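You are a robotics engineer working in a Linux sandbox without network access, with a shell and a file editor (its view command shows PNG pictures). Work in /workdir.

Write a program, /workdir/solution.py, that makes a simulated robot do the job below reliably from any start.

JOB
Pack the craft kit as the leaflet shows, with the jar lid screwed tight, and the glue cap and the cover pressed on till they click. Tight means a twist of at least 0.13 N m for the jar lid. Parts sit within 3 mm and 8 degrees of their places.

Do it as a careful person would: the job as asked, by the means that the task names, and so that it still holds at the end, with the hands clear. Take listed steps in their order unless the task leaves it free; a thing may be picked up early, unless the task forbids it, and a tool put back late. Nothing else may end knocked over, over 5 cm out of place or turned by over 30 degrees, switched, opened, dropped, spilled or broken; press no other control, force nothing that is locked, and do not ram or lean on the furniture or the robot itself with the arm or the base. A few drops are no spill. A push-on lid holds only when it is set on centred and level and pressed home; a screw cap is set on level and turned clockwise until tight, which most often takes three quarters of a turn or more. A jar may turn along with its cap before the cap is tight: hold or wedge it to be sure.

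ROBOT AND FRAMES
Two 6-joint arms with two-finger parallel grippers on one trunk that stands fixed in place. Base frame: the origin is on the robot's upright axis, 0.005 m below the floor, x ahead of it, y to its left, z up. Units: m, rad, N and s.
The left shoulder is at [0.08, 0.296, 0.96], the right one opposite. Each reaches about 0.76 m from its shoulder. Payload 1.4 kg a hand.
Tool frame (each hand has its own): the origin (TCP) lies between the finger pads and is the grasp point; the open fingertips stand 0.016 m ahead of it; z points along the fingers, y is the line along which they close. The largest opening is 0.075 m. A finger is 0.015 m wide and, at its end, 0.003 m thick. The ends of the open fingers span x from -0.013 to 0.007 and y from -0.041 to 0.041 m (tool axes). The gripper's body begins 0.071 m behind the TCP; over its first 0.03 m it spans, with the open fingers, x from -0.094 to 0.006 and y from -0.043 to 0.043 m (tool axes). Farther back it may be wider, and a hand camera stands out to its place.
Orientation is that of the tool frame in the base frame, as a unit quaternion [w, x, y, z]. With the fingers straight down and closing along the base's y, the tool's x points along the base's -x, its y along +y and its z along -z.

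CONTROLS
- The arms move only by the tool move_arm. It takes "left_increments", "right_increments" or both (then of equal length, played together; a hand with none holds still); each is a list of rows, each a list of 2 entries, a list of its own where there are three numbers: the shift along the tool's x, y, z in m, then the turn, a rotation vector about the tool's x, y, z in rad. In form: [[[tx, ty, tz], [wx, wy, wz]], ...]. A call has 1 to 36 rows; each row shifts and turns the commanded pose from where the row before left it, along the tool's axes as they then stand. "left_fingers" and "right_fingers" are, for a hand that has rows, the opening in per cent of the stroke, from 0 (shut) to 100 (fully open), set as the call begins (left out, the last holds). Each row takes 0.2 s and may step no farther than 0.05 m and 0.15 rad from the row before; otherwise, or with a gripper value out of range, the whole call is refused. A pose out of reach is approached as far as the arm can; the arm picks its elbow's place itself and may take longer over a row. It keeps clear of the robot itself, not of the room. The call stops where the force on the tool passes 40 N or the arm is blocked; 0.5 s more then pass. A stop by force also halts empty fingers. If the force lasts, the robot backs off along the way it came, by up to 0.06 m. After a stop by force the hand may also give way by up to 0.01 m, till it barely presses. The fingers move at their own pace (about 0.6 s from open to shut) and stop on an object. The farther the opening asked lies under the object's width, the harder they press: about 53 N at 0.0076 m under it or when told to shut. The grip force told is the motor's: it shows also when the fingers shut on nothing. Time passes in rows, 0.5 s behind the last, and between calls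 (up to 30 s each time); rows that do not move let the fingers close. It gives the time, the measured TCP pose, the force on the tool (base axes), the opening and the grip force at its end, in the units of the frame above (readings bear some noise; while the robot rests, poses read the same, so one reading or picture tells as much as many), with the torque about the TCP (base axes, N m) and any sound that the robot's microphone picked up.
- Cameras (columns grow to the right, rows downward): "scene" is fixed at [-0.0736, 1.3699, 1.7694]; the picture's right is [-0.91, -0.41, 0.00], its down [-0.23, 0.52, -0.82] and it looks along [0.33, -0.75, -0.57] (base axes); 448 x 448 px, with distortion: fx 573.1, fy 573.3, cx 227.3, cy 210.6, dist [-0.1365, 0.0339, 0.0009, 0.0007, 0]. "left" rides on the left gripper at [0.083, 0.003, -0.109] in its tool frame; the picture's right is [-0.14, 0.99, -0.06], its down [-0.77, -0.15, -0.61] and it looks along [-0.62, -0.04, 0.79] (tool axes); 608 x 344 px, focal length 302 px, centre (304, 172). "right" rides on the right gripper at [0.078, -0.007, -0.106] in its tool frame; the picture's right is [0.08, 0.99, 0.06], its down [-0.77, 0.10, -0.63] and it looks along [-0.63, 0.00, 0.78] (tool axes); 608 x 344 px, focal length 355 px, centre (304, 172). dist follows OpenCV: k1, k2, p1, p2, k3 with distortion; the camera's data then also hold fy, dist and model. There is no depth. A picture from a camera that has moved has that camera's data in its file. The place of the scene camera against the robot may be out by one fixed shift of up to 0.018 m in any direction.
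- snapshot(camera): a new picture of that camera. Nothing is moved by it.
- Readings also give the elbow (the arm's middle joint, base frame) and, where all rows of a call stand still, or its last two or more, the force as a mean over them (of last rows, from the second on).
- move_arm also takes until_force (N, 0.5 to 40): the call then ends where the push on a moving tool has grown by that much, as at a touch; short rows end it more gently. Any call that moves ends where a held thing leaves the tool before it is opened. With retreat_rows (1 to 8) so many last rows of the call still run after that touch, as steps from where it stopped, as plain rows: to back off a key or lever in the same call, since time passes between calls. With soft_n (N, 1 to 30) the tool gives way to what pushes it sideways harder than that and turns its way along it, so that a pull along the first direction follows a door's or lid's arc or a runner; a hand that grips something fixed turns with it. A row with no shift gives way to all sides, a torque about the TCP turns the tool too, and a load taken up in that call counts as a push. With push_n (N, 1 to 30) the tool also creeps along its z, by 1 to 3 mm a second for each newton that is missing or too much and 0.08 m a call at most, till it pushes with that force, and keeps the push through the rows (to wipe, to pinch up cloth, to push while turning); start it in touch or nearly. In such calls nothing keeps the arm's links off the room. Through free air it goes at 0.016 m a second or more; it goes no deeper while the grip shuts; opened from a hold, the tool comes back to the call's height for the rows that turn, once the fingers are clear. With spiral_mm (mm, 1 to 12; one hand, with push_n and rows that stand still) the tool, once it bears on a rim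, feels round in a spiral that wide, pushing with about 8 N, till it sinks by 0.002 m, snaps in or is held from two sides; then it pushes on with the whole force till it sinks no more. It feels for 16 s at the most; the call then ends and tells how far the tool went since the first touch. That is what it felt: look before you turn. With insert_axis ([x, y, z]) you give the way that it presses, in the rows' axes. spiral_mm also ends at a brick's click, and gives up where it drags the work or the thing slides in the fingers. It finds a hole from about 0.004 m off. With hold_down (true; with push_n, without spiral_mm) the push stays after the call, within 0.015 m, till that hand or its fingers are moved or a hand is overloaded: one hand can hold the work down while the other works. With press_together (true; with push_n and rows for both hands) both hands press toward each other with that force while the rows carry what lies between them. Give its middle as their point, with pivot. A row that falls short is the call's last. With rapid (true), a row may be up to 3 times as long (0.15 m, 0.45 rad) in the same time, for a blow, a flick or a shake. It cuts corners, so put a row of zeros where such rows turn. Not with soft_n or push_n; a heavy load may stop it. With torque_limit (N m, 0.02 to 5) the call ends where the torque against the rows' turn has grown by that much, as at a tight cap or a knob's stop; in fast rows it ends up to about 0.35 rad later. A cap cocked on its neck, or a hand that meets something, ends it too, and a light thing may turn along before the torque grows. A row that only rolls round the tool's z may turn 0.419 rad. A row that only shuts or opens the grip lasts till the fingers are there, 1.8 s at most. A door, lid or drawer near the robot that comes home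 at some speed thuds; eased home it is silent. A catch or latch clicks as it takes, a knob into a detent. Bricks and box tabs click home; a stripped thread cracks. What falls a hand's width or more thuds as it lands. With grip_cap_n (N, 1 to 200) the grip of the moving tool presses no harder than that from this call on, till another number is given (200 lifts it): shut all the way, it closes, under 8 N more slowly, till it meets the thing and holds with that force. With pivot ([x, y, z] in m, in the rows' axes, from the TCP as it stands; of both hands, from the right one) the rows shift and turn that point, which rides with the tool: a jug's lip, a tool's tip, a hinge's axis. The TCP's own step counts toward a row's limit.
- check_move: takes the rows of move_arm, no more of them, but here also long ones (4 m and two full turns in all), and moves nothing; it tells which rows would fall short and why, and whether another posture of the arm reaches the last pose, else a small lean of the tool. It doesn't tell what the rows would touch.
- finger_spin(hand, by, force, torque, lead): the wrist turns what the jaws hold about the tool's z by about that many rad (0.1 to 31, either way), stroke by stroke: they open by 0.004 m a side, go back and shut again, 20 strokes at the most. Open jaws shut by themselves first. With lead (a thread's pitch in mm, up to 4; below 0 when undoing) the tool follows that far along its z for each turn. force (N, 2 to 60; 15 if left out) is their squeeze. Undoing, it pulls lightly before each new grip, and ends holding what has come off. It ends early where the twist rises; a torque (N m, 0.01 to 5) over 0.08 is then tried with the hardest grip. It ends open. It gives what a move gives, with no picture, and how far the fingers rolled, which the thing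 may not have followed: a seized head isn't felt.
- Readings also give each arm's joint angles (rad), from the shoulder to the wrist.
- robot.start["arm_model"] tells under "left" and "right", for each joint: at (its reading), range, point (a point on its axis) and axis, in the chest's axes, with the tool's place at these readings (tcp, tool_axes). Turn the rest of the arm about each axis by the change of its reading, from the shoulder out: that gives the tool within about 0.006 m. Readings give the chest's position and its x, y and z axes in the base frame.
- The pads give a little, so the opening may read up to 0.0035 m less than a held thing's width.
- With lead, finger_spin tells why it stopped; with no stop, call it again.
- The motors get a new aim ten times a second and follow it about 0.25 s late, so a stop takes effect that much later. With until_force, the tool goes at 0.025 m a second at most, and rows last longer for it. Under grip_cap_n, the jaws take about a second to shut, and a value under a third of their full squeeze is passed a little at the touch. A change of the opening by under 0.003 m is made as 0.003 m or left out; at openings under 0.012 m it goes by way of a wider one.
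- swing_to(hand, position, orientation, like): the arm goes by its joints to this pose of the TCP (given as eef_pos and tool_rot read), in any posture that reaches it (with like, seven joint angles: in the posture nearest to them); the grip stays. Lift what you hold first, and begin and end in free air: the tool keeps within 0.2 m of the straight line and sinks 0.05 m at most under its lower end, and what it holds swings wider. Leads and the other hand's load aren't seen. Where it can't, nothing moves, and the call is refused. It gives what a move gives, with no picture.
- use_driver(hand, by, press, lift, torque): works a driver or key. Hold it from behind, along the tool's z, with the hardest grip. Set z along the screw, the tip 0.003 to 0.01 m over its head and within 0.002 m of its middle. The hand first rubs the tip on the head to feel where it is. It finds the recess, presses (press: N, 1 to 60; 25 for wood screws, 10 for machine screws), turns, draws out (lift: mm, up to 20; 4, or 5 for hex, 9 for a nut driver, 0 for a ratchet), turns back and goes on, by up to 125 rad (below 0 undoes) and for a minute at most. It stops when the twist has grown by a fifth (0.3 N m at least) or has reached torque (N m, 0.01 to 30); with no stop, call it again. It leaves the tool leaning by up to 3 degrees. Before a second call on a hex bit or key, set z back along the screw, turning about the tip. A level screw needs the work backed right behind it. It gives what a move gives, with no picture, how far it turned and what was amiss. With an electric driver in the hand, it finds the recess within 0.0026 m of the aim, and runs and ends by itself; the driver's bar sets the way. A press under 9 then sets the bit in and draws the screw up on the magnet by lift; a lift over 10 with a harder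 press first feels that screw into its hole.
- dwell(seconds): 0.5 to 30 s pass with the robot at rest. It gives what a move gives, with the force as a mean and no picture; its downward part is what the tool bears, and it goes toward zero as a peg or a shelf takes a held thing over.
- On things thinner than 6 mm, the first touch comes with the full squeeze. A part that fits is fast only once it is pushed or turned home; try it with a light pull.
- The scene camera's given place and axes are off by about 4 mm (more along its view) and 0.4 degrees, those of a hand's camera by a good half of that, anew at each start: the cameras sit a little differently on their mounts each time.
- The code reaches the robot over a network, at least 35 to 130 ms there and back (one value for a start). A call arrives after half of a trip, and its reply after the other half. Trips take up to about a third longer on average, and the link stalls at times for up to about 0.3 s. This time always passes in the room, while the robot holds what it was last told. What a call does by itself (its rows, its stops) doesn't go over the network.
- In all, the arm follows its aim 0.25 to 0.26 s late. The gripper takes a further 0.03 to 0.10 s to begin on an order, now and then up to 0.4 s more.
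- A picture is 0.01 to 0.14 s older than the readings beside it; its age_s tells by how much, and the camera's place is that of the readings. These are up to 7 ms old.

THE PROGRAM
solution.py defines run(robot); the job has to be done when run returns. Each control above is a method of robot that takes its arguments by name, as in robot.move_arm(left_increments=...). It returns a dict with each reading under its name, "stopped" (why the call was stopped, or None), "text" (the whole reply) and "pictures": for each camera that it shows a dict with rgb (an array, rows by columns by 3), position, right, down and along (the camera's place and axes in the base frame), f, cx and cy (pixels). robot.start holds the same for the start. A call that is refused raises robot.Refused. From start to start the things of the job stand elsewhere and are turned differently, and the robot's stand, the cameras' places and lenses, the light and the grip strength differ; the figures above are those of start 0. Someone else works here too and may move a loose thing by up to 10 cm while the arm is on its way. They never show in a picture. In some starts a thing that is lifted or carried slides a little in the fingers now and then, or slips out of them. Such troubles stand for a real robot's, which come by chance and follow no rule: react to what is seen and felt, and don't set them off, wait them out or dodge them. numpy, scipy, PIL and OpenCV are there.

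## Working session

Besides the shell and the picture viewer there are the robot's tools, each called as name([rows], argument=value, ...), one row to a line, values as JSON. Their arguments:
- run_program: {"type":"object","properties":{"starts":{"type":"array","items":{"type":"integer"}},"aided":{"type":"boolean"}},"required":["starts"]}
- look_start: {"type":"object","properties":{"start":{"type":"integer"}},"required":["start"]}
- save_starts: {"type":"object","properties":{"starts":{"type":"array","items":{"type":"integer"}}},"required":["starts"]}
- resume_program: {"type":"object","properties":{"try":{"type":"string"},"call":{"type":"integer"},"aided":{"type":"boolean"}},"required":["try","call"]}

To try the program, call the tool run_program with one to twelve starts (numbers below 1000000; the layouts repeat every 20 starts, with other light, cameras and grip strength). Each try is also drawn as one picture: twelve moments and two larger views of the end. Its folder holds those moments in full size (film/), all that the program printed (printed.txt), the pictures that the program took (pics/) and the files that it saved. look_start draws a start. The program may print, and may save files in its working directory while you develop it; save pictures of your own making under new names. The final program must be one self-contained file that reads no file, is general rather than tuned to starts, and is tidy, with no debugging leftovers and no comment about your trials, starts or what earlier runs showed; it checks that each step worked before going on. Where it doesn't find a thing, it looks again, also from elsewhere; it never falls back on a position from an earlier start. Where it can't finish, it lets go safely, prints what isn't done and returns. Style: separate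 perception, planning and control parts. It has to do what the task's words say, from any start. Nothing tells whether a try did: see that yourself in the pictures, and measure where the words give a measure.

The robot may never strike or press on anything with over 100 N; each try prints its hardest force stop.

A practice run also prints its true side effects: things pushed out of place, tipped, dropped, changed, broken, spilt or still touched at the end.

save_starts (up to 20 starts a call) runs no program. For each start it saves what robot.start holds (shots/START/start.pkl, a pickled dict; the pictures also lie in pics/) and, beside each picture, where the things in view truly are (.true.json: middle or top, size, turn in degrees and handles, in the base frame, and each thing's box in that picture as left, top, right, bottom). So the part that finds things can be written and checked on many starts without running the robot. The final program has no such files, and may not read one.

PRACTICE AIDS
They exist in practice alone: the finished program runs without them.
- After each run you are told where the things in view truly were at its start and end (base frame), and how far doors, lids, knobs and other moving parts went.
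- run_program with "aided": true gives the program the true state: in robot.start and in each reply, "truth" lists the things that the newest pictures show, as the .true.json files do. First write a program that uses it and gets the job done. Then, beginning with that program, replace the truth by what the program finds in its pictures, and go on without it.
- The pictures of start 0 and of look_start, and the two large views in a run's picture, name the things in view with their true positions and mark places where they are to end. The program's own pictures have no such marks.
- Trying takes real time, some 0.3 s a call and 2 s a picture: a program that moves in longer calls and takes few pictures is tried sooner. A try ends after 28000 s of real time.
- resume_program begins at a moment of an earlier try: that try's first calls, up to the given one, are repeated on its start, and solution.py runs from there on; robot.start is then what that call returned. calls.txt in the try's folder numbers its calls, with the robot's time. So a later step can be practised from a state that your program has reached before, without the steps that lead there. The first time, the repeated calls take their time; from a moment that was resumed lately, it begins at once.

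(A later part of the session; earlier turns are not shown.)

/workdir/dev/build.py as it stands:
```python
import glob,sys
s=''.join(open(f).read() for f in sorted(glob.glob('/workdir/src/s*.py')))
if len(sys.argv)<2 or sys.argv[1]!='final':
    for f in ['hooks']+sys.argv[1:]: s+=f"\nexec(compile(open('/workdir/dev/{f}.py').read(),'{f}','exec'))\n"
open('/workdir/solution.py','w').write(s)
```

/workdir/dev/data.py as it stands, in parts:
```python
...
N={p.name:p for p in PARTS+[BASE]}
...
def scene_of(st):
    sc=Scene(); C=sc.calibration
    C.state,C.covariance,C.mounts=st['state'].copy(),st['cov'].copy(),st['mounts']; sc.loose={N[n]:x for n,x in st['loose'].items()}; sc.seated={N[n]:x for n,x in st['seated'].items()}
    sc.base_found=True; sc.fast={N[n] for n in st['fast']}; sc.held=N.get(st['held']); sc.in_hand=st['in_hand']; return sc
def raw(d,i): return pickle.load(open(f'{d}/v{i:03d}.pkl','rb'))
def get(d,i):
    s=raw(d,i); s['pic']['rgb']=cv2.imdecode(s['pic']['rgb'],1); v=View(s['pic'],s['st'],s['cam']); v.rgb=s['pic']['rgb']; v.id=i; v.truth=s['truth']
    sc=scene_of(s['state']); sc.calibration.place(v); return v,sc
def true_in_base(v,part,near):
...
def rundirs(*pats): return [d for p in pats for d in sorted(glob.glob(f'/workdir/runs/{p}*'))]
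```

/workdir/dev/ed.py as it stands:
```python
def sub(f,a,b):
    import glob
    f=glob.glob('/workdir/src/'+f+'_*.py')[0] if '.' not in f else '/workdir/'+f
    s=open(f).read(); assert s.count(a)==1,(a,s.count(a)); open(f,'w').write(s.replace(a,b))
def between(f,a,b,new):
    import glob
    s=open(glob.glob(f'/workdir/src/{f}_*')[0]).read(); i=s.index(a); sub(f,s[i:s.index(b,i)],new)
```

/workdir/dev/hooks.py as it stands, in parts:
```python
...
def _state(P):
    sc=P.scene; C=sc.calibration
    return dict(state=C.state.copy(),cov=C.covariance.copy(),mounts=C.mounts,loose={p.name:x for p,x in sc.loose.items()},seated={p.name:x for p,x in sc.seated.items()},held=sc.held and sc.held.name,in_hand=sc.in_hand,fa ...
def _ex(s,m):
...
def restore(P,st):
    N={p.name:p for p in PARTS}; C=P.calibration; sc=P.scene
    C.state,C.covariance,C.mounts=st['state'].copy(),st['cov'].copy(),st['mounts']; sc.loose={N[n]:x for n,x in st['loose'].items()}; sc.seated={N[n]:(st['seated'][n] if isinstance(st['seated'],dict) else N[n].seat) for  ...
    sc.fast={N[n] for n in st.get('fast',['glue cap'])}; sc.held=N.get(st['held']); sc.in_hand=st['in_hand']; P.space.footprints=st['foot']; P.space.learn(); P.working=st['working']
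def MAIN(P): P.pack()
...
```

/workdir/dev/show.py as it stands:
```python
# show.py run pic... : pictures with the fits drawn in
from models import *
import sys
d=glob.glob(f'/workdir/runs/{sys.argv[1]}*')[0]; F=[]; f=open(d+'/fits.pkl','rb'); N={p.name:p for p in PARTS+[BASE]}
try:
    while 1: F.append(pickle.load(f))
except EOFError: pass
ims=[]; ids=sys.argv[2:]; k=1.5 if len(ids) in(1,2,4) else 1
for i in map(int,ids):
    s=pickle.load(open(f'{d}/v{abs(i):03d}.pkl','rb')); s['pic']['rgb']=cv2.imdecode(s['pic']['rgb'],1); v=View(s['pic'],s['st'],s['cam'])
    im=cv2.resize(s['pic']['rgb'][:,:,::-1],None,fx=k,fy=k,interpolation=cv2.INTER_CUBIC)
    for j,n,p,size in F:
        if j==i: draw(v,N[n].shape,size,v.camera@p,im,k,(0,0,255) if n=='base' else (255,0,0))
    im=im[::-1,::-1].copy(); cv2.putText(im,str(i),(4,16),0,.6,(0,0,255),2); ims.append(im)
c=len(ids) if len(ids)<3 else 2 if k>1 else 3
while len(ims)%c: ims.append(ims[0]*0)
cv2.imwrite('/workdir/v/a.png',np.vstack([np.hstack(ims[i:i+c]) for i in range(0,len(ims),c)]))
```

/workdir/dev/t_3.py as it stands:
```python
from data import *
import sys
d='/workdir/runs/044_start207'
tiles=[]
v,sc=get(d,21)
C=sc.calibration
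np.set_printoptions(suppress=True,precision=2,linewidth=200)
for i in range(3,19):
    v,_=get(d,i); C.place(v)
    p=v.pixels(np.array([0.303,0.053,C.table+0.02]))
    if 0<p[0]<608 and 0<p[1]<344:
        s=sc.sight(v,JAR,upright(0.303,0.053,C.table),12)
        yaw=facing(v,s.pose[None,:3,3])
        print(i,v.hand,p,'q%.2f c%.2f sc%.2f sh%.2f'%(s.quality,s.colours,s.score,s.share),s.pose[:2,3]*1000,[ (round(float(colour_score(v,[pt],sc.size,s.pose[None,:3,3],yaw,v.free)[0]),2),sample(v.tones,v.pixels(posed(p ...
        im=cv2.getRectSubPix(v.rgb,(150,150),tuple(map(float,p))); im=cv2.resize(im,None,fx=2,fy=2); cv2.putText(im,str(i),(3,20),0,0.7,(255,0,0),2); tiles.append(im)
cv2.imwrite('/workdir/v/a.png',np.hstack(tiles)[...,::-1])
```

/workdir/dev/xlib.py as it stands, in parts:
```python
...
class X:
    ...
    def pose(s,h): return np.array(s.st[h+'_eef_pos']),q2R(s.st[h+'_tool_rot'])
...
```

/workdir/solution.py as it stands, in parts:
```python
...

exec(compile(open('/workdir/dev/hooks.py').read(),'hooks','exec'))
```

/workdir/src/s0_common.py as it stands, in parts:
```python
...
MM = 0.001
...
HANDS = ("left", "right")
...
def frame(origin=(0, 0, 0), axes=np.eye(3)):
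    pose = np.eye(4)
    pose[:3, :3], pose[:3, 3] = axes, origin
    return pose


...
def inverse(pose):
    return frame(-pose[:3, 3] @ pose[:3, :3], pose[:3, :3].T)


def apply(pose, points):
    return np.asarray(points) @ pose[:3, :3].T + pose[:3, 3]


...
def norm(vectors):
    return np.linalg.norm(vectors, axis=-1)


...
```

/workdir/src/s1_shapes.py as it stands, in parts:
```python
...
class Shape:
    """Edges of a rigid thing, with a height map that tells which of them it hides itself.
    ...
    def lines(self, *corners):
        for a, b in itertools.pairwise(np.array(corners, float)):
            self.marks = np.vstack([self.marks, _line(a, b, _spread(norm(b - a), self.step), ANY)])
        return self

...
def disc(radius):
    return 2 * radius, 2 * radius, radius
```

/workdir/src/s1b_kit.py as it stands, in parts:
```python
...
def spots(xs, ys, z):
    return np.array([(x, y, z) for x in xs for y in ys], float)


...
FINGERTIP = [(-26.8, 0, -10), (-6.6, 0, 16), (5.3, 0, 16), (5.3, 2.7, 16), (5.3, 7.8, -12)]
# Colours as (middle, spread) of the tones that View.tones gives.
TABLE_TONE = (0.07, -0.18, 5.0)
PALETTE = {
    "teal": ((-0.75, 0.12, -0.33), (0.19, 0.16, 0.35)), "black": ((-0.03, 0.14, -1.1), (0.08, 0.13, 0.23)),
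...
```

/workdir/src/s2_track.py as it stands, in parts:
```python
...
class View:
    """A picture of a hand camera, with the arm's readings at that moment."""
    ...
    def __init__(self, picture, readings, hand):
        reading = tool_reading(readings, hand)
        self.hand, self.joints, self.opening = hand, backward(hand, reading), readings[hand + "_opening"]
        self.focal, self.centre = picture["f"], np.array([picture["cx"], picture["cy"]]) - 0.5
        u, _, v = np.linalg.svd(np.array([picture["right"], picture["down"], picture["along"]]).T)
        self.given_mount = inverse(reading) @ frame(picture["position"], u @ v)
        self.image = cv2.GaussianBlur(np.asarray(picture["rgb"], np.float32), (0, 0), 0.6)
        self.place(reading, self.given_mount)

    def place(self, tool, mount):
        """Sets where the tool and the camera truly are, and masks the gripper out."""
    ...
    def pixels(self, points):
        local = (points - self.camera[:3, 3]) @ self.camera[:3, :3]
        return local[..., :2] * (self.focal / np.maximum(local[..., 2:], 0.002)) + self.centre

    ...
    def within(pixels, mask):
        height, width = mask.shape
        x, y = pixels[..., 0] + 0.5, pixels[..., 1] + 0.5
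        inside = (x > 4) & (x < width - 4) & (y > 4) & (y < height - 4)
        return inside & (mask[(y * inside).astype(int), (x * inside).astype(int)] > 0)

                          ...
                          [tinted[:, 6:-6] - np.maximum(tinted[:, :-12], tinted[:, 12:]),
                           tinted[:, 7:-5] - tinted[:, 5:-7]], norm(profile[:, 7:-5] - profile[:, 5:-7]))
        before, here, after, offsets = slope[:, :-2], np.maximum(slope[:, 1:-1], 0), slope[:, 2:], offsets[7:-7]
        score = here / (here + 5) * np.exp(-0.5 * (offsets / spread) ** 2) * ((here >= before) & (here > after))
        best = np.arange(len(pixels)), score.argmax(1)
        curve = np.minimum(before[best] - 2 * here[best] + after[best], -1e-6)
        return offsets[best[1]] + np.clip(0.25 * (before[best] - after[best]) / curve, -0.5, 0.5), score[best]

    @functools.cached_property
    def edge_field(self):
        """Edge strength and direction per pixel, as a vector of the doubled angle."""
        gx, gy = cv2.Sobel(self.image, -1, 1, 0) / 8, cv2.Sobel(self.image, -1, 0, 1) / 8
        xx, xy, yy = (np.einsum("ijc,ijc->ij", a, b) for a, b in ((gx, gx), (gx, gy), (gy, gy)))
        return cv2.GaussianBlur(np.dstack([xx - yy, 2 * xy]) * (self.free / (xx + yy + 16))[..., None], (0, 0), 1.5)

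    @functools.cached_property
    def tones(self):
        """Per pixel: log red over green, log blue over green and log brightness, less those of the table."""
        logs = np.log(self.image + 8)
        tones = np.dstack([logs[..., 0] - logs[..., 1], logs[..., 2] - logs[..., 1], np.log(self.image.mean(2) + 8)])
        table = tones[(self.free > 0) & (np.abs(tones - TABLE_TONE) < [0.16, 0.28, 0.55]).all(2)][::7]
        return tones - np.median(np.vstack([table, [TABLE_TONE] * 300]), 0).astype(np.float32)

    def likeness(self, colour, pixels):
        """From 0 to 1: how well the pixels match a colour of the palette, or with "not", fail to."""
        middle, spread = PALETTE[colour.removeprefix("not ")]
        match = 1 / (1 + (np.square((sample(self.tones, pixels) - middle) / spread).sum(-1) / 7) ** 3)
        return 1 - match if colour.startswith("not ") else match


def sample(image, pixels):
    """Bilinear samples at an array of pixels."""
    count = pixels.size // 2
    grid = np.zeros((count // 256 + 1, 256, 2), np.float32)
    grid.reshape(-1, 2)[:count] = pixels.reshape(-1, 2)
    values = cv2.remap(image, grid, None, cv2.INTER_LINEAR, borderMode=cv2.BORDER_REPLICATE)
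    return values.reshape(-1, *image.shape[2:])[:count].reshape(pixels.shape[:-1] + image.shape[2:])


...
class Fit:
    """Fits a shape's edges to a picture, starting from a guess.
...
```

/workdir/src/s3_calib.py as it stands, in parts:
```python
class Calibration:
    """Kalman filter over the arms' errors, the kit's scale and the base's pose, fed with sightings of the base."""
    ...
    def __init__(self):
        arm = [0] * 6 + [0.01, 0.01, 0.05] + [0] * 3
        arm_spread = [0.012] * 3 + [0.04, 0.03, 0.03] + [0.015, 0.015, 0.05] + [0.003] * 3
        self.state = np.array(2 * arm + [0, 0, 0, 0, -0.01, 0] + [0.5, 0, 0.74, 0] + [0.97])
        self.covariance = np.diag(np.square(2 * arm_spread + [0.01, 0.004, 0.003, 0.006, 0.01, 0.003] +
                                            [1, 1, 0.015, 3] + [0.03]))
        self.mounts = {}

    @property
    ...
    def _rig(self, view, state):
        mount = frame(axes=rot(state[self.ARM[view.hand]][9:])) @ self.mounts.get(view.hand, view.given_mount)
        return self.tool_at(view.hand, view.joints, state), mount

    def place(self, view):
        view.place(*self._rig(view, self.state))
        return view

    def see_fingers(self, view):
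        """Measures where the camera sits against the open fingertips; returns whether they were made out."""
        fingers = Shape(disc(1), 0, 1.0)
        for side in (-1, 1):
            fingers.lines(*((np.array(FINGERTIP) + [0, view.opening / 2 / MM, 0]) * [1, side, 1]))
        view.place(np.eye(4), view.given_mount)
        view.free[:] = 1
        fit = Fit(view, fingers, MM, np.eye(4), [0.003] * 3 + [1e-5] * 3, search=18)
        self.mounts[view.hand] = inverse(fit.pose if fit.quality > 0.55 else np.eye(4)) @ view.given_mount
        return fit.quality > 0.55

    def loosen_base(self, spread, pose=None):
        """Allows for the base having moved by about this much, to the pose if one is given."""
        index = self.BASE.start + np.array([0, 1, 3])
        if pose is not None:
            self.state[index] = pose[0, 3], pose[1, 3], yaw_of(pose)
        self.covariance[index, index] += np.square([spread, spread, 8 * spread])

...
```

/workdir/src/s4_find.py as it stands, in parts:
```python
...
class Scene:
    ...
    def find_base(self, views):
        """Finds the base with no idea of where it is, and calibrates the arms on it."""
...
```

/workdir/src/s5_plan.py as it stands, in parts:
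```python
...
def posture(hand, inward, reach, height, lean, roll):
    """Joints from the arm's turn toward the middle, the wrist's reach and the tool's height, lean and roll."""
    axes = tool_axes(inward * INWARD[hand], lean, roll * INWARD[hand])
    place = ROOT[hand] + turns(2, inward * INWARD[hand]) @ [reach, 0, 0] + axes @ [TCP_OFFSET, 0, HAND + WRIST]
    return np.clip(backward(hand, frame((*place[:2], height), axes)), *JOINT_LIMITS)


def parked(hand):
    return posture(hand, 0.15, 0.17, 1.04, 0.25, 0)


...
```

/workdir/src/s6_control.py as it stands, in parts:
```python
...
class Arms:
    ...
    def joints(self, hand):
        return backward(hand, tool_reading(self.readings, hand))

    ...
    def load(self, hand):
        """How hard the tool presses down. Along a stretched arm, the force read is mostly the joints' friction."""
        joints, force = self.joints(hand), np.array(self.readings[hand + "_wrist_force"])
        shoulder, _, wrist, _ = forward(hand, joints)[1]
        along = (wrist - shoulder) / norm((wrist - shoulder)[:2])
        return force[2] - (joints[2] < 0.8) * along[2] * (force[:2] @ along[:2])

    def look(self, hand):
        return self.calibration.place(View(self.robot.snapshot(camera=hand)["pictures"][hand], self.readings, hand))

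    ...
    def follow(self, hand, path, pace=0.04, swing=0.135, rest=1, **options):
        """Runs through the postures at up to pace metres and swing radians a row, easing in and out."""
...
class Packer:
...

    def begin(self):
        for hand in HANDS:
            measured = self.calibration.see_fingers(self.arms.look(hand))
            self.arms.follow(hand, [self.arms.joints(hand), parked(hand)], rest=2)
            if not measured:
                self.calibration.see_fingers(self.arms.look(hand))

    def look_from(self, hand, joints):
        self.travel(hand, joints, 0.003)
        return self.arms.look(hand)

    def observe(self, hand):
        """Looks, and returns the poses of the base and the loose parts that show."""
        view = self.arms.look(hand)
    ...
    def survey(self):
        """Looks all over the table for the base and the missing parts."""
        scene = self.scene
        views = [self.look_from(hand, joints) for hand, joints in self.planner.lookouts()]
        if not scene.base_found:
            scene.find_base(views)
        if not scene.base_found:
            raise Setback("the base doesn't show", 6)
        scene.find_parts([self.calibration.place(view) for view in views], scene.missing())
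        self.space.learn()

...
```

View /workdir/v/a.png

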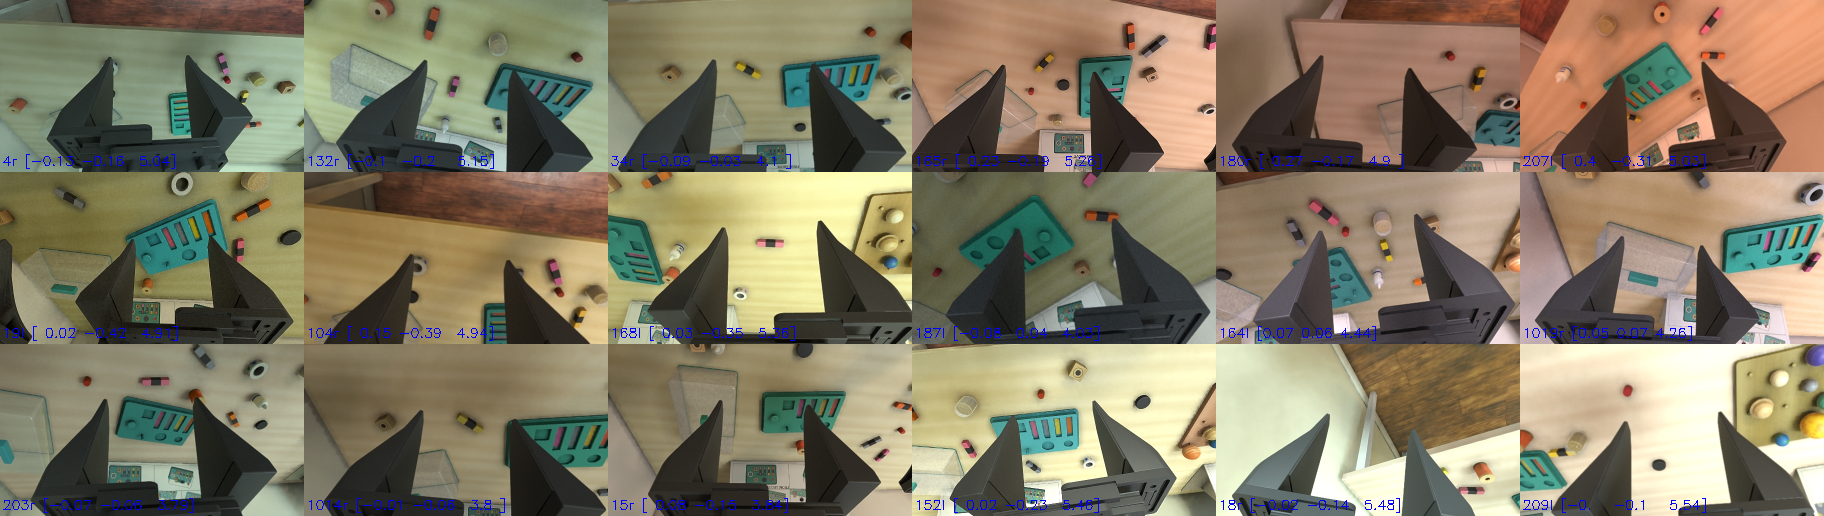

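```bash
cd /workdir/dev; cat > e_.py <<'E'
from ed import *
sub('s1b', '''TABLE_TONE = (0.07, -0.18, 5.0)
''', '')
sub('s2', '''        self.place(reading, self.given_mount)
''', '''        self.table_tone = None
        self.place(reading, self.given_mount)
''')
between('s2', '''        """Per pixel: log red''', '''    def likeness''', '''        """The pixels' tones, less that of the table."""
        tones = tones_of(self.image)
        table = tones[(self.free > 0) & (np.abs(tones - self.table_tone) < [0.14, 0.22, 0.5]).all(2)][::7]
        return tones - np.median(np.vstack([table, [self.table_tone] * 300]), 0).astype(np.float32)

''')
sub('s2', '''def sample(image, pixels):
''', '''def tones_of(colours):
    """Log red over green, log blue over green and log brightness."""
    red, green, blue = np.moveaxis(np.log(colours + 8), -1, 0)
    return np.stack([red - green, blue - green, np.log(colours.mean(-1) + 8)], -1)


def sample(image, pixels):
''')
sub('s3', '''        self.mounts = {}
''', '''        self.mounts, self.table_tones = {}, {}
''')
sub('s3', '''        view.place(*self._rig(view, self.state))
        return view
''', '''        view.place(*self._rig(view, self.state))
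        view.table_tone = self.table_tones.get(view.hand)
        return view

    def see_table(self, views):
        """Measures each camera's colour cast on the table in front of the robot."""
        points = spots(np.linspace(0.28, 0.65, 40), np.linspace(-0.4, 0.4, 80), self.table)
        for hand in HANDS:
            colours = [sample(view.image, pixels)[view.within(pixels, view.free)]
                       for view in views if view.hand == hand for pixels in [view.pixels(points)]]
            self.table_tones[hand] = np.median(tones_of(np.vstack(colours)), 0)
''')
sub('s6', '''        if not scene.base_found:
            scene.find_base(views)
''', '''        self.calibration.see_table(views)
        if not scene.base_found:
            scene.find_base(views)
''')
sub('dev/hooks.py', "mounts=C.mounts,loose", "mounts=C.mounts,tt=dict(C.table_tones),loose")
sub('dev/hooks.py', "    sc.fast={N[n]", "    C.table_tones=st.get('tt') or dict.fromkeys(HANDS,np.array([0.07,-0.18,5.0]))\n    sc.fast={N[n]")
sub('dev/data.py', "sc=scene_of(s['state']); sc.calibration.place(v)", "sc=scene_of(s['state']); sc.calibration.table_tones=tints(d) if tint else {}; sc.calibration.place(v)")
sub('dev/data.py', "def get(d,i):", """@functools.cache
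def tints(d):
    C=Calibration(); C.see_table([get(d,i,False)[0] for i in survey_ids(d)]); return C.table_tones
def survey_ids(d):
    k=next(i for i in range(1,8) if raw(d,i)['st'][raw(d,i)['cam']+'_opening']<0.02); return range(k,k+16)
def get(d,i,tint=True):""")
E
python e_.py; python t_3.py; cat > t_4.py <<'E'
from data import *
import multiprocessing as mp,os
np.set_printoptions(suppress=True,precision=2,linewidth=200)
D=[d for d in rundirs('029','031','040','042','044') if os.path.exists(d+'/v018.pkl')]
def one(d): return tints(d)
R=mp.Pool(2).map(one,D); A=np.array([r[h] for r in R for h in HANDS]); print(len(A),A.mean(0),A.std(0),A.min(0),A.max(0))
E
python t_4.py; ls t_*.py | tr '\n' ' '
```

```text
4 left [168.26 160.45] q0.51 c0.87 sc0.48 sh1.00 [304.65  55.9 ] [(0.9, array([ 0.01, -0.21, -0.23], dtype=float32)), (0.97, array([ 0.01, -0.15, -0.46], dtype=float32)), (0.99, array([-0.04,  0.06,  0.01], dtype=float32))]
8 left [392.8   22.35] q0.51 c0.92 sc0.50 sh1.00 [304.66  57.48] [(0.97, array([-0.02, -0.09, -0.1 ], dtype=float32)), (0.97, array([-0.  , -0.13, -0.35], dtype=float32)), (0.98, array([-0.06,  0.08, -0.03], dtype=float32))]
12 right [514.35 132.35] q0.66 c0.89 sc0.63 sh1.00 [304.59  56.99] [(0.92, array([ 0.01, -0.2 , -0.13], dtype=float32)), (0.98, array([ 0.02, -0.14, -0.53], dtype=float32)), (0.98, array([-0.04,  0.04,  0.13], dtype=float32))]
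98 [ 0.07 -0.18  5.01] [0.07 0.06 0.15] [-0.1  -0.35  4.62] [ 0.39 -0.02  5.42]
t_.py t_2.py t_3.py t_4.py t_bias.py t_cap.py t_cast.py t_find.py t_fol.py t_fol2.py t_gone.py t_grip.py t_hand.py t_hand2.py t_held.py t_jar.py t_plan.py t_seat.py t_seat2.py t_sunk.py t_syn.py t_syn2.py t_x.py 
```

```bash
cd /workdir/dev; grep -n -E "^MOVE|SETBACK| DONE| torque|DOUBT|gauge tips" ../runs/044_start202/log.txt | awk -F: '$1>1000' | cut -c1-150 | head -70
```

```text
1021: DONE sticker roll TRUE [0.2 1.4] z[-0.2 18.8] tilt0 yaw-65.0
1022:MOVE @373 glue bottle seat right lean7 w26 cost0.0 [499.1 -77.6] [ 504.9 -223.4] cpu69
1088: DONE glue bottle TRUE [-0.3 -0.5] z[-0.5 56.5] tilt0 yaw-8.0
1089:MOVE @399 glitter jar relay left lean7 w36 cost1.1 [505.5 158.9] [425. -25.] cpu72
1104:SETBACK stopped in row 7 (left hand): the held thing left the tool; the commanded pose is now the measured one
1139:MOVE @417 glitter jar relay left lean7 w36 cost1.1 [506.5 159.7] [425. -25.] cpu74
1216:MOVE @435 glitter jar seat right lean0 w36 cost0.0 [426.1 -26.1] [ 498.8 -281.3] cpu76
1395: DONE glitter jar TRUE [-0.1 -0.2] z[-0.5 40.5] tilt0 yaw190.0
1396:MOVE @462 glue cap relay right lean49 w17 cost1.7 [695.4 -82.8] [400. -50.] cpu81
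1427:MOVE @479 glue cap seat right lean0 w17 cost0.0 [401.4 -48. ] [ 505.4 -222.7] cpu82
1478: DONE glue cap TRUE [-0.3 -0.5] z[ 1.9 20.9] tilt0 yaw175.0
1479:MOVE @504 jar lid seat right lean0 w37 cost0.0 [ 449.8 -101. ] [ 499.1 -282.4] cpu83
1529: DOUBT jar lid False TRUE [-0.1 -0.2] z[ 7.1 18.1] tilt180 yaw182.0
1535: DOUBT jar lid False TRUE [-0.1 -0.2] z[ 7.1 18.1] tilt180 yaw182.0
1542: DONE jar lid TRUE [-0.1 -0.2] z[ 7.1 18.1] tilt180 yaw182.0
1543:MOVE @529 jar lid screw right lean0 w37 cost-2.0 [ 498. -283.] [ 498. -283.] cpu86
1557:  !#541 move r n24 t803.1 [ 481.6 -286.5  795.2] F [3.7 1.2 3.9] Mz -0.02 o 0.034 {'torque_limit': 0.05} stopped in row 3 (right hand): the torqu
1558: torque stopped in row 3 (right hand): the torque grew by the amount asked; the commanded pose is now the measured one
1566:  !#549 move r n24 t815.4 [ 480.  -288.9  793.5] F [ 4.8  1.1 13.8] Mz -0.03 o 0.034 {'torque_limit': 0.17} stopped in row 3 (right hand): the to
1567: torque stopped in row 3 (right hand): the torque grew by the amount asked; the commanded pose is now the measured one
1574:  !#556 move r n9 t826.1 [ 478.7 -290.8  793.5] F [ 4.3  1.9 13. ] Mz -0.02 o 0.034 {'torque_limit': 0.14} stopped in row 3 (right hand): the tor
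1575: torque stopped in row 3 (right hand): the torque grew by the amount asked; the commanded pose is now the measured one
1582:  !#563 move r n11 t837.0 [ 476.5 -292.8  793.9] F [ 0.5  1.5 14.3] Mz -0.04 o 0.034 {'torque_limit': 0.22} stopped in row 4 (right hand): the to
1583: torque stopped in row 4 (right hand): the torque grew by the amount asked; the commanded pose is now the measured one
1590:SETBACK the lid hasn't caught the thread
1593:MOVE @571 jar lid seat right lean0 w37 cost0.0 [ 497.7 -282.4] [ 497.7 -282.4] cpu87
1805:SETBACK the jar lid doesn't go in
1825:MOVE @652 jar lid seat right lean0 w37 cost0.0 [ 497.4 -283.5] [ 493.7 -284.8] cpu94
1886: DOUBT jar lid False TRUE [ 0.1 -2.2] z[ 7.1 18.1] tilt180 yaw257.0
1892: DOUBT jar lid False TRUE [ 0.1 -2.2] z[ 7.1 18.1] tilt180 yaw257.0
1898: DOUBT jar lid False TRUE [ 0.1 -2.2] z[ 7.1 18.1] tilt180 yaw257.0
1904: DOUBT jar lid False TRUE [ 0.1 -2.2] z[ 7.1 18.1] tilt180 yaw257.0
1905:SETBACK the jar lid isn't in its seat
1912:MOVE @689 jar lid seat right lean0 w37 cost0.3 [ 497.7 -275. ] [ 494.2 -284.8] cpu98
1923:SETBACK the jar lid has moved
1926:MOVE @695 jar lid seat right lean0 w37 cost1.0 [ 495.3 -288.4] [ 494.5 -285. ] cpu99
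2142: DOUBT jar lid False TRUE [  8.2 112.3] z[-42.9 -32.9] tilt0 yaw-6.0
2147: DOUBT jar lid None TRUE [  8.2 112.3] z[-42.9 -32.9] tilt0 yaw-6.0
2153: DOUBT jar lid False TRUE [  8.2 112.3] z[-42.9 -32.9] tilt0 yaw-6.0
2159: DOUBT jar lid False TRUE [  8.2 112.3] z[-42.9 -32.9] tilt0 yaw-6.0
2160:SETBACK the jar lid isn't in its seat
2167:MOVE @740 jar lid relay right lean21 w37 cost1.1 [ 601.6 -309.1] [ 450. -125.] cpu107
2171:SETBACK the jar lid isn't where it was
2178:MOVE @746 jar lid seat right lean0 w37 cost0.5 [ 602.6 -306.1] [ 492.3 -286.4] cpu107
2253: DOUBT jar lid False TRUE [-0.2  0.8] z[-34.9 -16.9] tilt9 yaw136.0
2257: DOUBT jar lid None TRUE [-0.2  0.8] z[-34.9 -16.9] tilt9 yaw136.0
2263: DOUBT jar lid False TRUE [-0.2  0.8] z[-34.9 -16.9] tilt9 yaw136.0
2269: DOUBT jar lid False TRUE [-0.2  0.8] z[-34.9 -16.9] tilt9 yaw136.0
2270:SETBACK the jar lid isn't in its seat
2277:MOVE @789 jar lid seat right lean0 w37 cost0.3 [ 489.5 -292.9] [ 490.9 -287.6] cpu111
2292:SETBACK the fingers missed the jar lid
2297:MOVE @803 jar lid seat right lean0 w37 cost0.4 [ 491.1 -290.4] [ 491.  -287.6] cpu112
2307:SETBACK the jar lid has moved
2310:MOVE @809 jar lid seat right lean0 w37 cost0.4 [ 482.7 -284.7] [ 483.  -288.8] cpu113
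2333:SETBACK the hand doesn't get to its place
```

```bash
cd /workdir/dev; grep -n -E "^MOVE|SETBACK" ../runs/044_start202/log.txt | head -12 | cut -c1-130; n=$(grep -n "held thing left" ../runs/044_start202/log.txt | head -1 | cut -d: -f1); ./ctx 044_start202 "$((n-45)),$((n+40))" 'lid' | head -50; head -c 1500 ../runs/043_start205/calls.txt
```

```text
39:MOVE @37 jar lid relay right lean0 w37 cost1.2 [ 429.  -378.7] [ 450. -100.] cpu36
49:SETBACK the jar lid isn't where it was
56:MOVE @45 jar lid relay right lean9 w37 cost1.6 [ 429.5 -388.7] [ 450. -100.] cpu37
81:SETBACK stopped in row 8 (right hand): the held thing left the tool; the commanded pose is now the measured one
84:SETBACK the jar lid has slipped out
95:MOVE @64 jar lid relay right lean7 w37 cost1.1 [ 386.6 -297.7] [ 450. -100.] cpu39
136:MOVE @81 spool relay right lean0 w34 cost1.2 [ 407.  -265.8] [425. -25.] cpu41
229:MOVE @101 glue bottle relay right lean7 w26 cost1.3 [ 445.1 -173.8] [500. -75.] cpu44
282:MOVE @120 base slide right lean21 w22.6 cost0.1 [ 598.8 -234.9] [ 458.8 -294.9] cpu46
303:MOVE @132 orange chalk relay left lean40 w15 cost2.3 [607.9 185.5] [ 500. -150.] cpu47
349:MOVE @154 orange chalk seat right lean0 w15 cost0.0 [ 499.4 -150.9] [ 442.5 -206.5] cpu49
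421:MOVE @182 yellow chalk seat right lean0 w15 cost0.0 [391.  -86.2] [ 439.1 -237.3] cpu51
 #36 move r n12 t50.0 [383.7 -59.7 960.9] F [-2.7 -2. -0.4] Mz -0.03 o 0.003 
 FIND {'orange chalk': [608.0, 186.0], 'yellow chalk': [390.0, -87.0], 'grey chalk': [604.0, 276.0], 'pink chalk': [518.0, -12.0],
MOVE @37 jar lid relay right lean0 w37 cost1.2 [ 429. -378.7] [ 450. -100.] cpu36
 #38 move r n13 t83.3 [ 412.1 -382.4 775.3] F [0.2 0.1 0.8] Mz 0.02 o 0.0503 
 fit 19 jar lid q0.60 c0.59 sh1.00 n118 [ 1.3 -8.9 1.4 -0. -0. 0. ]
 #40 move r n2 t84.5 [ 412. -387.3 765.3] F [-2.8 0.6 1. ] Mz 0.02 o 0.0503 
 fit 20 jar lid q0.48 c0.37 sh1.00 n118 [-0. -1.4 1.5 0. -0. -0. ]
SETBACK the jar lid isn't where it was
 #42 move r n2 t85.7 [ 412. -387.3 765.3] F [-2.5 0.7 1.1] Mz -0.02 o 0.0503 
 #43 move r n8 t87.9 [ 410.4 -386.8 803.7] F [ 2.9 0.2 -0.4] Mz 0.0 o 0.0503 
 #44 move r n14 t91.4 [ 331.9 -355.8 924.4] F [3.3 0.3 0.7] Mz 0.01 o 0.0022 
 FIND {'jar lid': [430.0, -389.0]}
MOVE @45 jar lid relay right lean9 w37 cost1.6 [ 429.5 -388.7] [ 450. -100.] cpu37
 #46 move r n19 t96.9 [ 412.2 -386.7 770.1] F [-0.5 -0.3 1.9] Mz -0.01 o 0.0507 
 fit 22 jar lid q0.76 c0.83 sh1.00 n115 [ 0.3 0.2 1.7 0.1 0. -0. ]
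 #48 move r n2 t98.2 [ 412.8 -387.6 764.9] F [-1.3 0.7 1.4] Mz 0.0 o 0.0507 
 fit 23 jar lid q0.74 c0.59 sh1.00 n116 [-0.3 -0.9 1.4 0.1 0. -0. ]
 #50 move r n8 t100.6 [ 414.8 -389.6 748.7] F [-0.1 -0.5 1.9] Mz 0.0 o 0.0507 uf 
 #51 move r n3 t101.8 [ 413.6 -390.5 749. ] F [-1.4 0.2 -0.4] Mz 0.07 o 0.0507 uf 
 #52 move r n3 t103.8 [ 413.4 -389.8 749.3] F [-0.3 -0.4 -0.2] Mz -0.04 o 0.0344 {'grip_cap_n': 25} 
 fit 24 jar lid q0.63 c0.13 sh0.66 n77 [0. 0.3 0.5 0.1 0. 0. ]
 fit 24 jar lid q0.63 c0.13 sh0.66 n77 [-0. 0. -0. 0.1 0. 0. ]
 #54 move r n8 t106.1 [ 415.2 -390.8 773.9] F [ 2.1 -0.7 -1.5] Mz -0.04 o 0.0344 
 fit 25 jar lid q0.85 c0.15 sh0.67 n78 [-0. 0.1 -0.2 0.1 0. 0. ]
 fit 25 jar lid q0.87 c0.14 sh0.69 n79 [-0.1 0.3 -0.5 1. 0. 0. ]
 !#56 move r n19 t108.6 [ 357.4 -288.1 879.4] F [-1.1 -0.9 -1.2] Mz 0.08 o 0.0104 heard: thud | stopped in row 8 (right hand): the
SETBACK stopped in row 8 (right hand): the held thing left the tool; the commanded pose is now the measured one
 #57 move r n7 t110.6 [ 357.6 -288.2 910. ] F [-0.4 -0.2 -1.5] Mz 0.0 o 0.0 
 #58 move r n11 t113.4 [ 412.1 -388.6 773.9] F [0.3 0.7 1.1] Mz -0.02 o 0.0 
SETBACK the jar lid has slipped out
 #59 move r n2 t114.8 [ 412.2 -389.2 772.8] F [-3.4 -0.1 0.8] Mz -0.01 o 0.05 
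 #60 move r n8 t117.0 [ 414. -389.7 814.1] F [ 1.2 -0.1 -1.9] Mz -0.01 o 0.05 
 #61 move r n22 t122.1 [ 339.6 -338.2 924. ] F [ 3.6 -1.1 0.3] Mz 0.06 o 0.0044 
 FIND {'jar lid': None}
 #63 move r n11 t125.3 [ 331.4 -373.9 923.2] F [-3.6 -0.8 -1.9] Mz 0.01 o 0.0044 
 FIND {'jar lid': [387.0, -298.0]}
MOVE @64 jar lid relay right lean7 w37 cost1.1 [ 386.6 -297.7] [ 450. -100.] cpu39
 #65 move r n11 t129.2 [ 365.9 -303.8 775.1] F [-0.9 0.8 1.1] Mz -0.05 o 0.0507 
 fit 28 jar lid q0.67 c0.23 sh1.00 n121 [-0.1 -0.4 1.2 0.1 0. -0. ]
 #67 move r n2 t130.4 [ 367.4 -302.4 766.1] F [ 0.6 -0.6 0.7] Mz 0.0 o 0.0507 
 fit 29 jar lid q0.72 c0.18 sh1.00 n121 [-0.7 0.9 1.6 0.1 -0. -0. ]
 #69 move r n7 t132.7 [ 368.7 -301.8 749.7] F [-0.9 0. 1.8] Mz 0.04 o 0.0507 uf 
 #70 move r n3 t133.9 [ 368.2 -299.9 751. ] F [-0.4 0. -1.5] Mz 0.04 o 0.0507 uf 
 #71 move r n3 t135.9 [ 369. -299. 751.6] F [ 1.3 -0.5 0.2] Mz 0.02 o 0.034 {'grip_cap_n': 25} 
 fit 30 jar lid q0.67 c0.01 sh0.63 n77 [ 0.4 0.6 0.1 0. -0. 0. ]
 fit 30 jar lid q0.67 c0.01 sh0.63 n77 [ 0. 0. -0. 0. -0. 0.]
 #73 move r n8 t138.2 [ 369.4 -299. 775.7] F [-0.6 -0.8 -1.3] Mz -0.01 o 0.034 
 fit 31 jar lid q0.80 c0.02 sh0.62 n76 [ 0. -0.1 0.1 0. -0. 0. ]
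 fit 31 jar lid q0.81 c0.02 sh0.62 n76 [ 0.1 0.2 -0.2 0.4 -0.3 0. ]
 #75 move r n16 t142.2 [ 433.1 -108. 775.8] F [-0.1 0.3 1.4] Mz 0.02 o 0.034 
1 0.1 s snapshot
2 2.5 s move_arm
3 2.6 s snapshot
4 5.1 s move_arm
5 6.9 s move_arm
6 7.0 s snapshot
7 9.3 s move_arm
8 9.4 s snapshot
9 12.4 s move_arm
10 12.5 s snapshot
11 15.0 s move_arm
12 15.1 s snapshot
13 17.5 s move_arm
14 17.6 s snapshot
15 20.1 s move_arm
16 20.2 s snapshot
17 22.8 s move_arm
18 22.9 s snapshot
19 26.0 s move_arm
20 26.1 s snapshot
21 28.7 s move_arm
22 30.6 s move_arm
23 30.7 s snapshot
24 32.9 s move_arm
25 33.0 s snapshot
26 36.1 s move_arm
27 36.2 s snapshot
28 38.6 s move_arm
29 38.7 s snapshot
30 41.2 s move_arm
31 41.3 s snapshot
32 43.8 s move_arm
33 43.8 s snapshot
34 46.5 s move_arm
35 46.6 s snapshot
36 49.7 s move_arm
37 49.8 s snapshot
38 82.6 s move_arm
39 86.0 s move_arm
40 86.1 s snapshot
41 87.4 s move_arm
42 87.5 s snapshot
43 89.7 s move_arm
44 90.9 s move_arm
45 93.0 s move_arm
46 93.0 s snapshot
47 95.3 s move_arm
48 95.4 s snapshot
49 98.7 s move_arm
50 98.8 s snapshot
51 100.9 s move_arm
52 101.9 s move_arm
53 103.7 s move_arm
54 104.9 s move_arm
55 106.9 s move_arm
56 107.0 s snapshot
57 110.8 s move_arm
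58 114.2 s move_arm
59 114.3 s snapshot
60 115.6 s move_arm
61 115.7 s snapshot
62 118.2 s move_arm
63 119.4 s move_arm
64 120.6 s move_arm
65 122.6 s move_arm
66 123.8 s move_arm
67 126.0 s move_arm
68 129.7 s move_arm
69 133.6 s move_arm
70 133.7 s snapshot
71 134.9 s move_arm
72 135.9 s move_arm
73 136.0 s snapshot
74 138.2 s move_arm
75 139.4 s move_arm
76 140.6 s move_arm
77 142.2 s move_arm
78 146.3 s move_arm
79 147.
```

```bash
cd /workdir/dev; cat ../runs/043_start205/pics/003_right.json | tr -d ' \n' | cut -c1-400; echo; cat > t_3.py <<'E'
from data import *
np.set_printoptions(suppress=True,precision=2,linewidth=200)
T=[]
for i,f in((1,'001_left'),(2,'003_right')):
  for r in('043','044'):
    s=raw('/workdir/runs/044_start205',i); s['pic']['rgb']=rgb=cv2.imread(f'/workdir/runs/{r}_start205/pics/{f}.png')[...,::-1].copy()
    view=View(s['pic'],s['st'],s['cam'])
    fingers = Shape(disc(1), 0, 1.0)
    for side in (-1, 1):
        fingers.lines(*((np.array(FINGERTIP) + [0, view.opening / 2 / MM, 0]) * [1, side, 1]))
    view.place(np.eye(4), view.given_mount); view.free[:] = 1
    fit = Fit(view, fingers, MM, np.eye(4), [0.003] * 3 + [1e-5] * 3, search=18)
    print(r,f,fit.quality,fit.pose[:3,3]*1000,fit.count)
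    im=cv2.resize(rgb,None,fx=1.5,fy=1.5)
    for p in view.pixels(apply(fit.pose,fingers.marks[:,:3]*MM)): cv2.circle(im,tuple(((p+.5)*1.5).astype(int)),0,(255,0,0))
    T.append(im[100:420])
cv2.imwrite('/workdir/v/a.png',np.vstack([np.hstack(T[:2]),np.hstack(T[2:])])[...,::-1])
E
python t_3.py
```

```text
{"position":[0.2672,-0.1952,1.0585],"right":[-0.1116,0.993,0.039],"down":[0.7711,0.0618,0.6338],"along":[0.6269,0.1008,-0.7725],"f":332.6,"cx":304.0,"cy":172.0,"age_s":0.083}

043 001_left 0.8882503732106973 [ 3.02 -0.22 -0.66] 152
044 001_left 0.8882503732106973 [ 3.02 -0.22 -0.66] 152
043 003_right 0.6783947435698479 [ 0.73 -2.53  5.88] 152
044 003_right 0.9106873473275175 [ 5.38 -0.65 -2.46] 152
```

View /workdir/v/a.png

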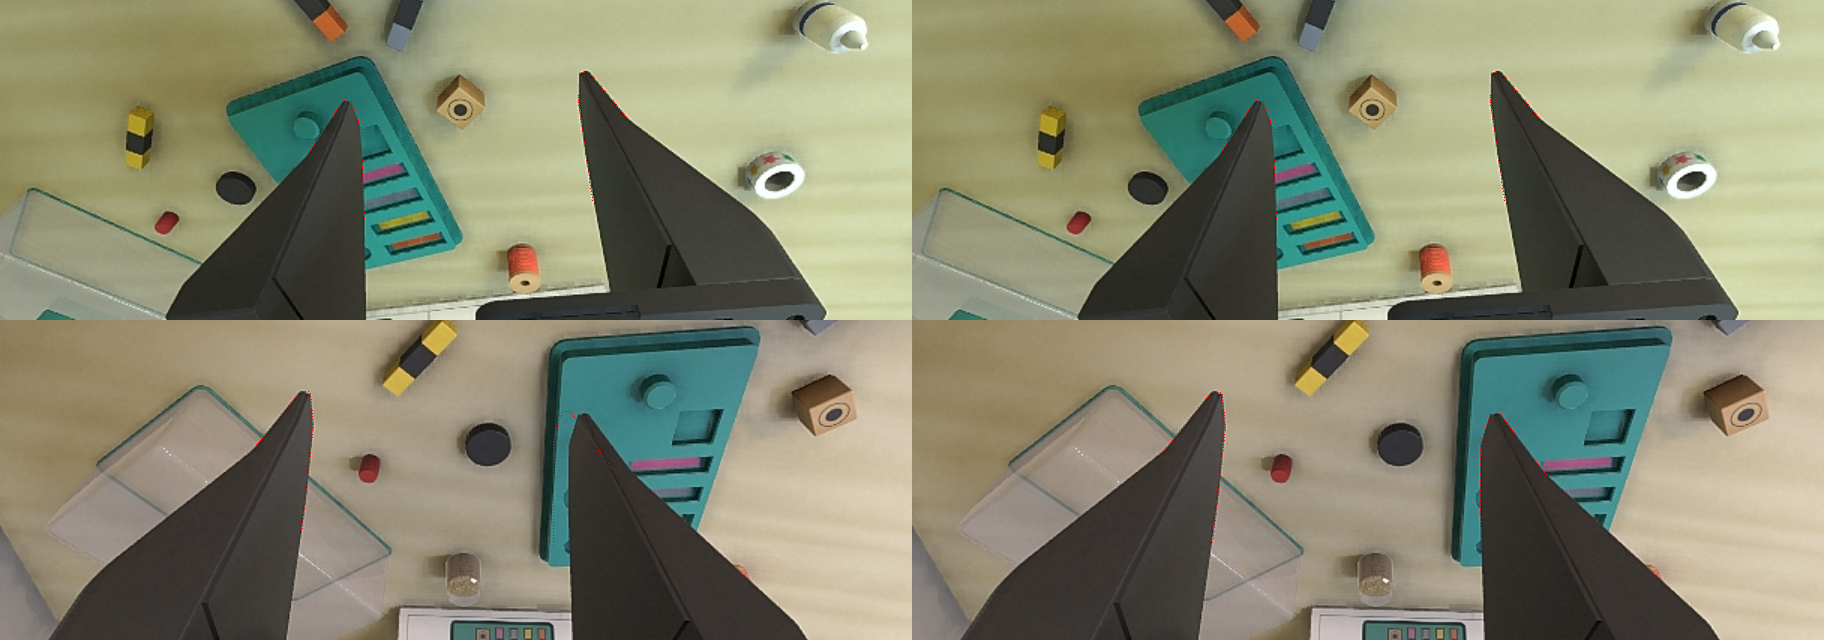

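```bash
cd /workdir/dev; cat > e_.py <<'E'
from ed import *
between('s3', '''    def see_fingers(self, view):''', '''    def loosen_base''', '''    def see_fingers(self, views):
        """Measures where a hand's camera sits against the open fingertips; returns whether they were made out."""
        fingers, fits = Shape(disc(1), 0, 1.0), []
        for side in (-1, 1):
            fingers.lines(*((np.array(FINGERTIP) + [0, views[0].opening / 2 / MM, 0]) * [1, side, 1]))
        for view in views:
            view.place(np.eye(4), view.given_mount)
            view.free[:] = 1
            for depth in (-0.006, 0, 0.006):
                guess = frame(depth * view.camera[:3, 2])
                fit = Fit(view, fingers, MM, guess, [0.003] * 3 + [1e-5] * 3, search=20)
                fits.append(Fit(view, fingers, MM, fit.pose, [0.003] * 3 + [1e-5] * 3))
        best = max(fits, key=lambda fit: fit.quality)
        self.mounts[best.view.hand] = inverse(best.pose) @ best.view.given_mount
        return best.quality > 0.8

''')
between('s6', '''    def begin(self):''', '''    def look_from''', '''    def begin(self):
        """Parks the arms and measures the fingertips, against another background if they don't show well."""
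        for hand in HANDS:
            views = [self.arms.look(hand)]
            for roll in (0, 0.7, -0.7):
                self.arms.follow(hand, [self.arms.joints(hand), parked(hand, roll)], rest=2)
                views.append(self.arms.look(hand))
                if self.calibration.see_fingers(views):
                    break
            if roll:
                self.arms.follow(hand, [self.arms.joints(hand), parked(hand)])

''')
sub('s5', '''def parked(hand):
    return posture(hand, 0.15, 0.17, 1.04, 0.25, 0)
''', '''def parked(hand, roll=0):
    return posture(hand, 0.15, 0.17, 1.04, 0.25, roll)
''')
E
python e_.py; cat > t_fing.py <<'E'
from data import *
import multiprocessing as mp,os
np.set_printoptions(suppress=True,precision=2,linewidth=200)
J={}
for d in rundirs('02[4-9]','0[34]'):
    if os.path.exists(d+'/v018.pkl') and raw(d,1)['st']['left_opening']>0.07 and raw(d,2)['cam']=='right': J[d.split('start')[-1]]=d
for d in glob.glob('/workdir/shots/*'): J.setdefault(d.split('/')[-1],d)
def one(d):
    out=[]
    for i,h in enumerate(HANDS):
        if 'shots' in d: st=pickle.load(open(d+'/start.pkl','rb')); v=View(st['pictures'][h],st,h); old=None
        else: v=get(d,i+1,False)[0]; old=raw(d,10)['state']['mounts'][h]
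        C=Calibration(); Q=[]; g=Fit.__init__
        def f(s,*a,**k): g(s,*a,**k); Q.append((s.quality,s.pose[:3,3]))
        Fit.__init__=f; C.see_fingers([v]); Fit.__init__=g
        Q=Q[1::2]; b=max(Q,key=lambda q:q[0]); wrong=max([q for q,p in Q if norm(p-b[1])>0.002]+[0])
        out.append((d[-8:]+h[0],b[0],wrong,sum(norm(p-b[1])<0.002 for q,p in Q),b[1]*1000,np.zeros(3) if old is None else (old-C.mounts[h])[:3,3]*1000))
    return out
R=sum(mp.Pool(2).map(one,J.values()),[]); print(len(R))
print('q',np.percentile([r[1] for r in R],[0,1,5,50]),'wrong',np.percentile([r[2] for r in R],[50,90,99,100]),'agree',np.bincount([r[3] for r in R]))
A=np.array([r[4] for r in R]); print(A.mean(0),A.std(0),A.min(0),A.max(0)); A=np.array([r[5] for r in R]); print(A.std(0),np.abs(A).max(0))
for r in R:
    if r[1]<0.8 or r[3]<2: print(*r)
E
python t_fing.py
```

```text
244
q [0.76 0.78 0.8  0.88] wrong [0.   0.62 0.68 0.69] agree [  0   1  99 144]
[ 0.07  0.11 -0.26] [1.94 1.46 2.4 ] [-5.8  -3.91 -8.71] [6.82 3.45 6.41]
[0.25 0.13 0.45] [3.74 1.93 6.85]
start110l 0.7981872159191387 0.5135307054749884 2 [-1.83 -0.35  4.32] [-0.01 -0.    0.03]
start157r 0.8916836797784758 0.5931139314494265 1 [ 6.82 -1.24 -2.37] [ 3.74  1.93 -6.85]
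start167r 0.7617608614095674 0.618661868626133 2 [-0.09 -3.12 -3.95] [ 0.   -0.   -0.03]
start178r 0.7866873502865214 0.5667762682216407 2 [2.65 0.4  1.42] [-0.  0.  0.]
start187r 0.7967724607955662 0 3 [-2.15  0.72 -0.26] [-0.01 -0.   -0.01]
/shots/8r 0.7851241809641498 0 3 [-3.62 -0.51 -1.24] [0. 0. 0.]
shots/17l 0.7754498425758101 0.5175637975142419 2 [ 1.9   1.01 -2.45] [0. 0. 0.]
ots/1005l 0.780235867679622 0.5809550314441353 2 [ 0.62  2.38 -2.36] [0. 0. 0.]
ots/1018r 0.7624794738101165 0.544936764657748 2 [-1.07 -1.65 -3.89] [0. 0. 0.]
shots/58r 0.7990271017373792 0 3 [ 1.98 -0.3   3.36] [0. 0. 0.]
shots/38r 0.7947723382081717 0 3 [ 0.76 -0.06  3.08] [0. 0. 0.]
```

```bash
cd /workdir/dev; cat > e_.py <<'E'
from ed import *
sub('s3','for depth in (-0.006, 0, 0.006):','for depth in np.linspace(-0.008, 0.008, 5):')
sub('s3','return best.quality > 0.8','return best.quality > 0.74')
E
python e_.py; for d in ../runs/0[1-4]*; do [ -f $d/log.txt ] || continue; awk -v d=$(basename $d) '/^MOVE/{m=$3" "$4" "$5" "$6} /thud|held thing left/&&/#/{match($0,/\[[^]]*\]/); print d, m, substr($0,RSTART,RLENGTH), ($0~/thud/?"thud":"")}' $d/log.txt | head -3; done; for d in ../runs/0[1-4]*; do [ -f $d/log.txt ] && grep -c "^MOVE" $d/log.txt; done | awk '$1>8{n++; s+=$1} END{print n,s}'
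```

```text
024_start114 cover seat right lean21 [ 474.8 -153.9  969.1] 
029_start120 cover relay right lean49 [ 533.7 -219.6  870.4] 
031_start157 orange chalk seat right [214.9 -70.6 785.3] 
040_start178 orange chalk relay left [661.8 112.6 800.5] 
042_start177 cover seat right lean7 [ 386.8 -405.8  949.1] 
044_start202 jar lid relay right [ 357.4 -288.1  879.4] thud
044_start202 glitter jar relay left [488.4 156.  788.3] 
76 1763
```

```bash
cd /workdir/dev; python show.py 044_start202 20 27 28; python build.py
```

```text
(no output)
```

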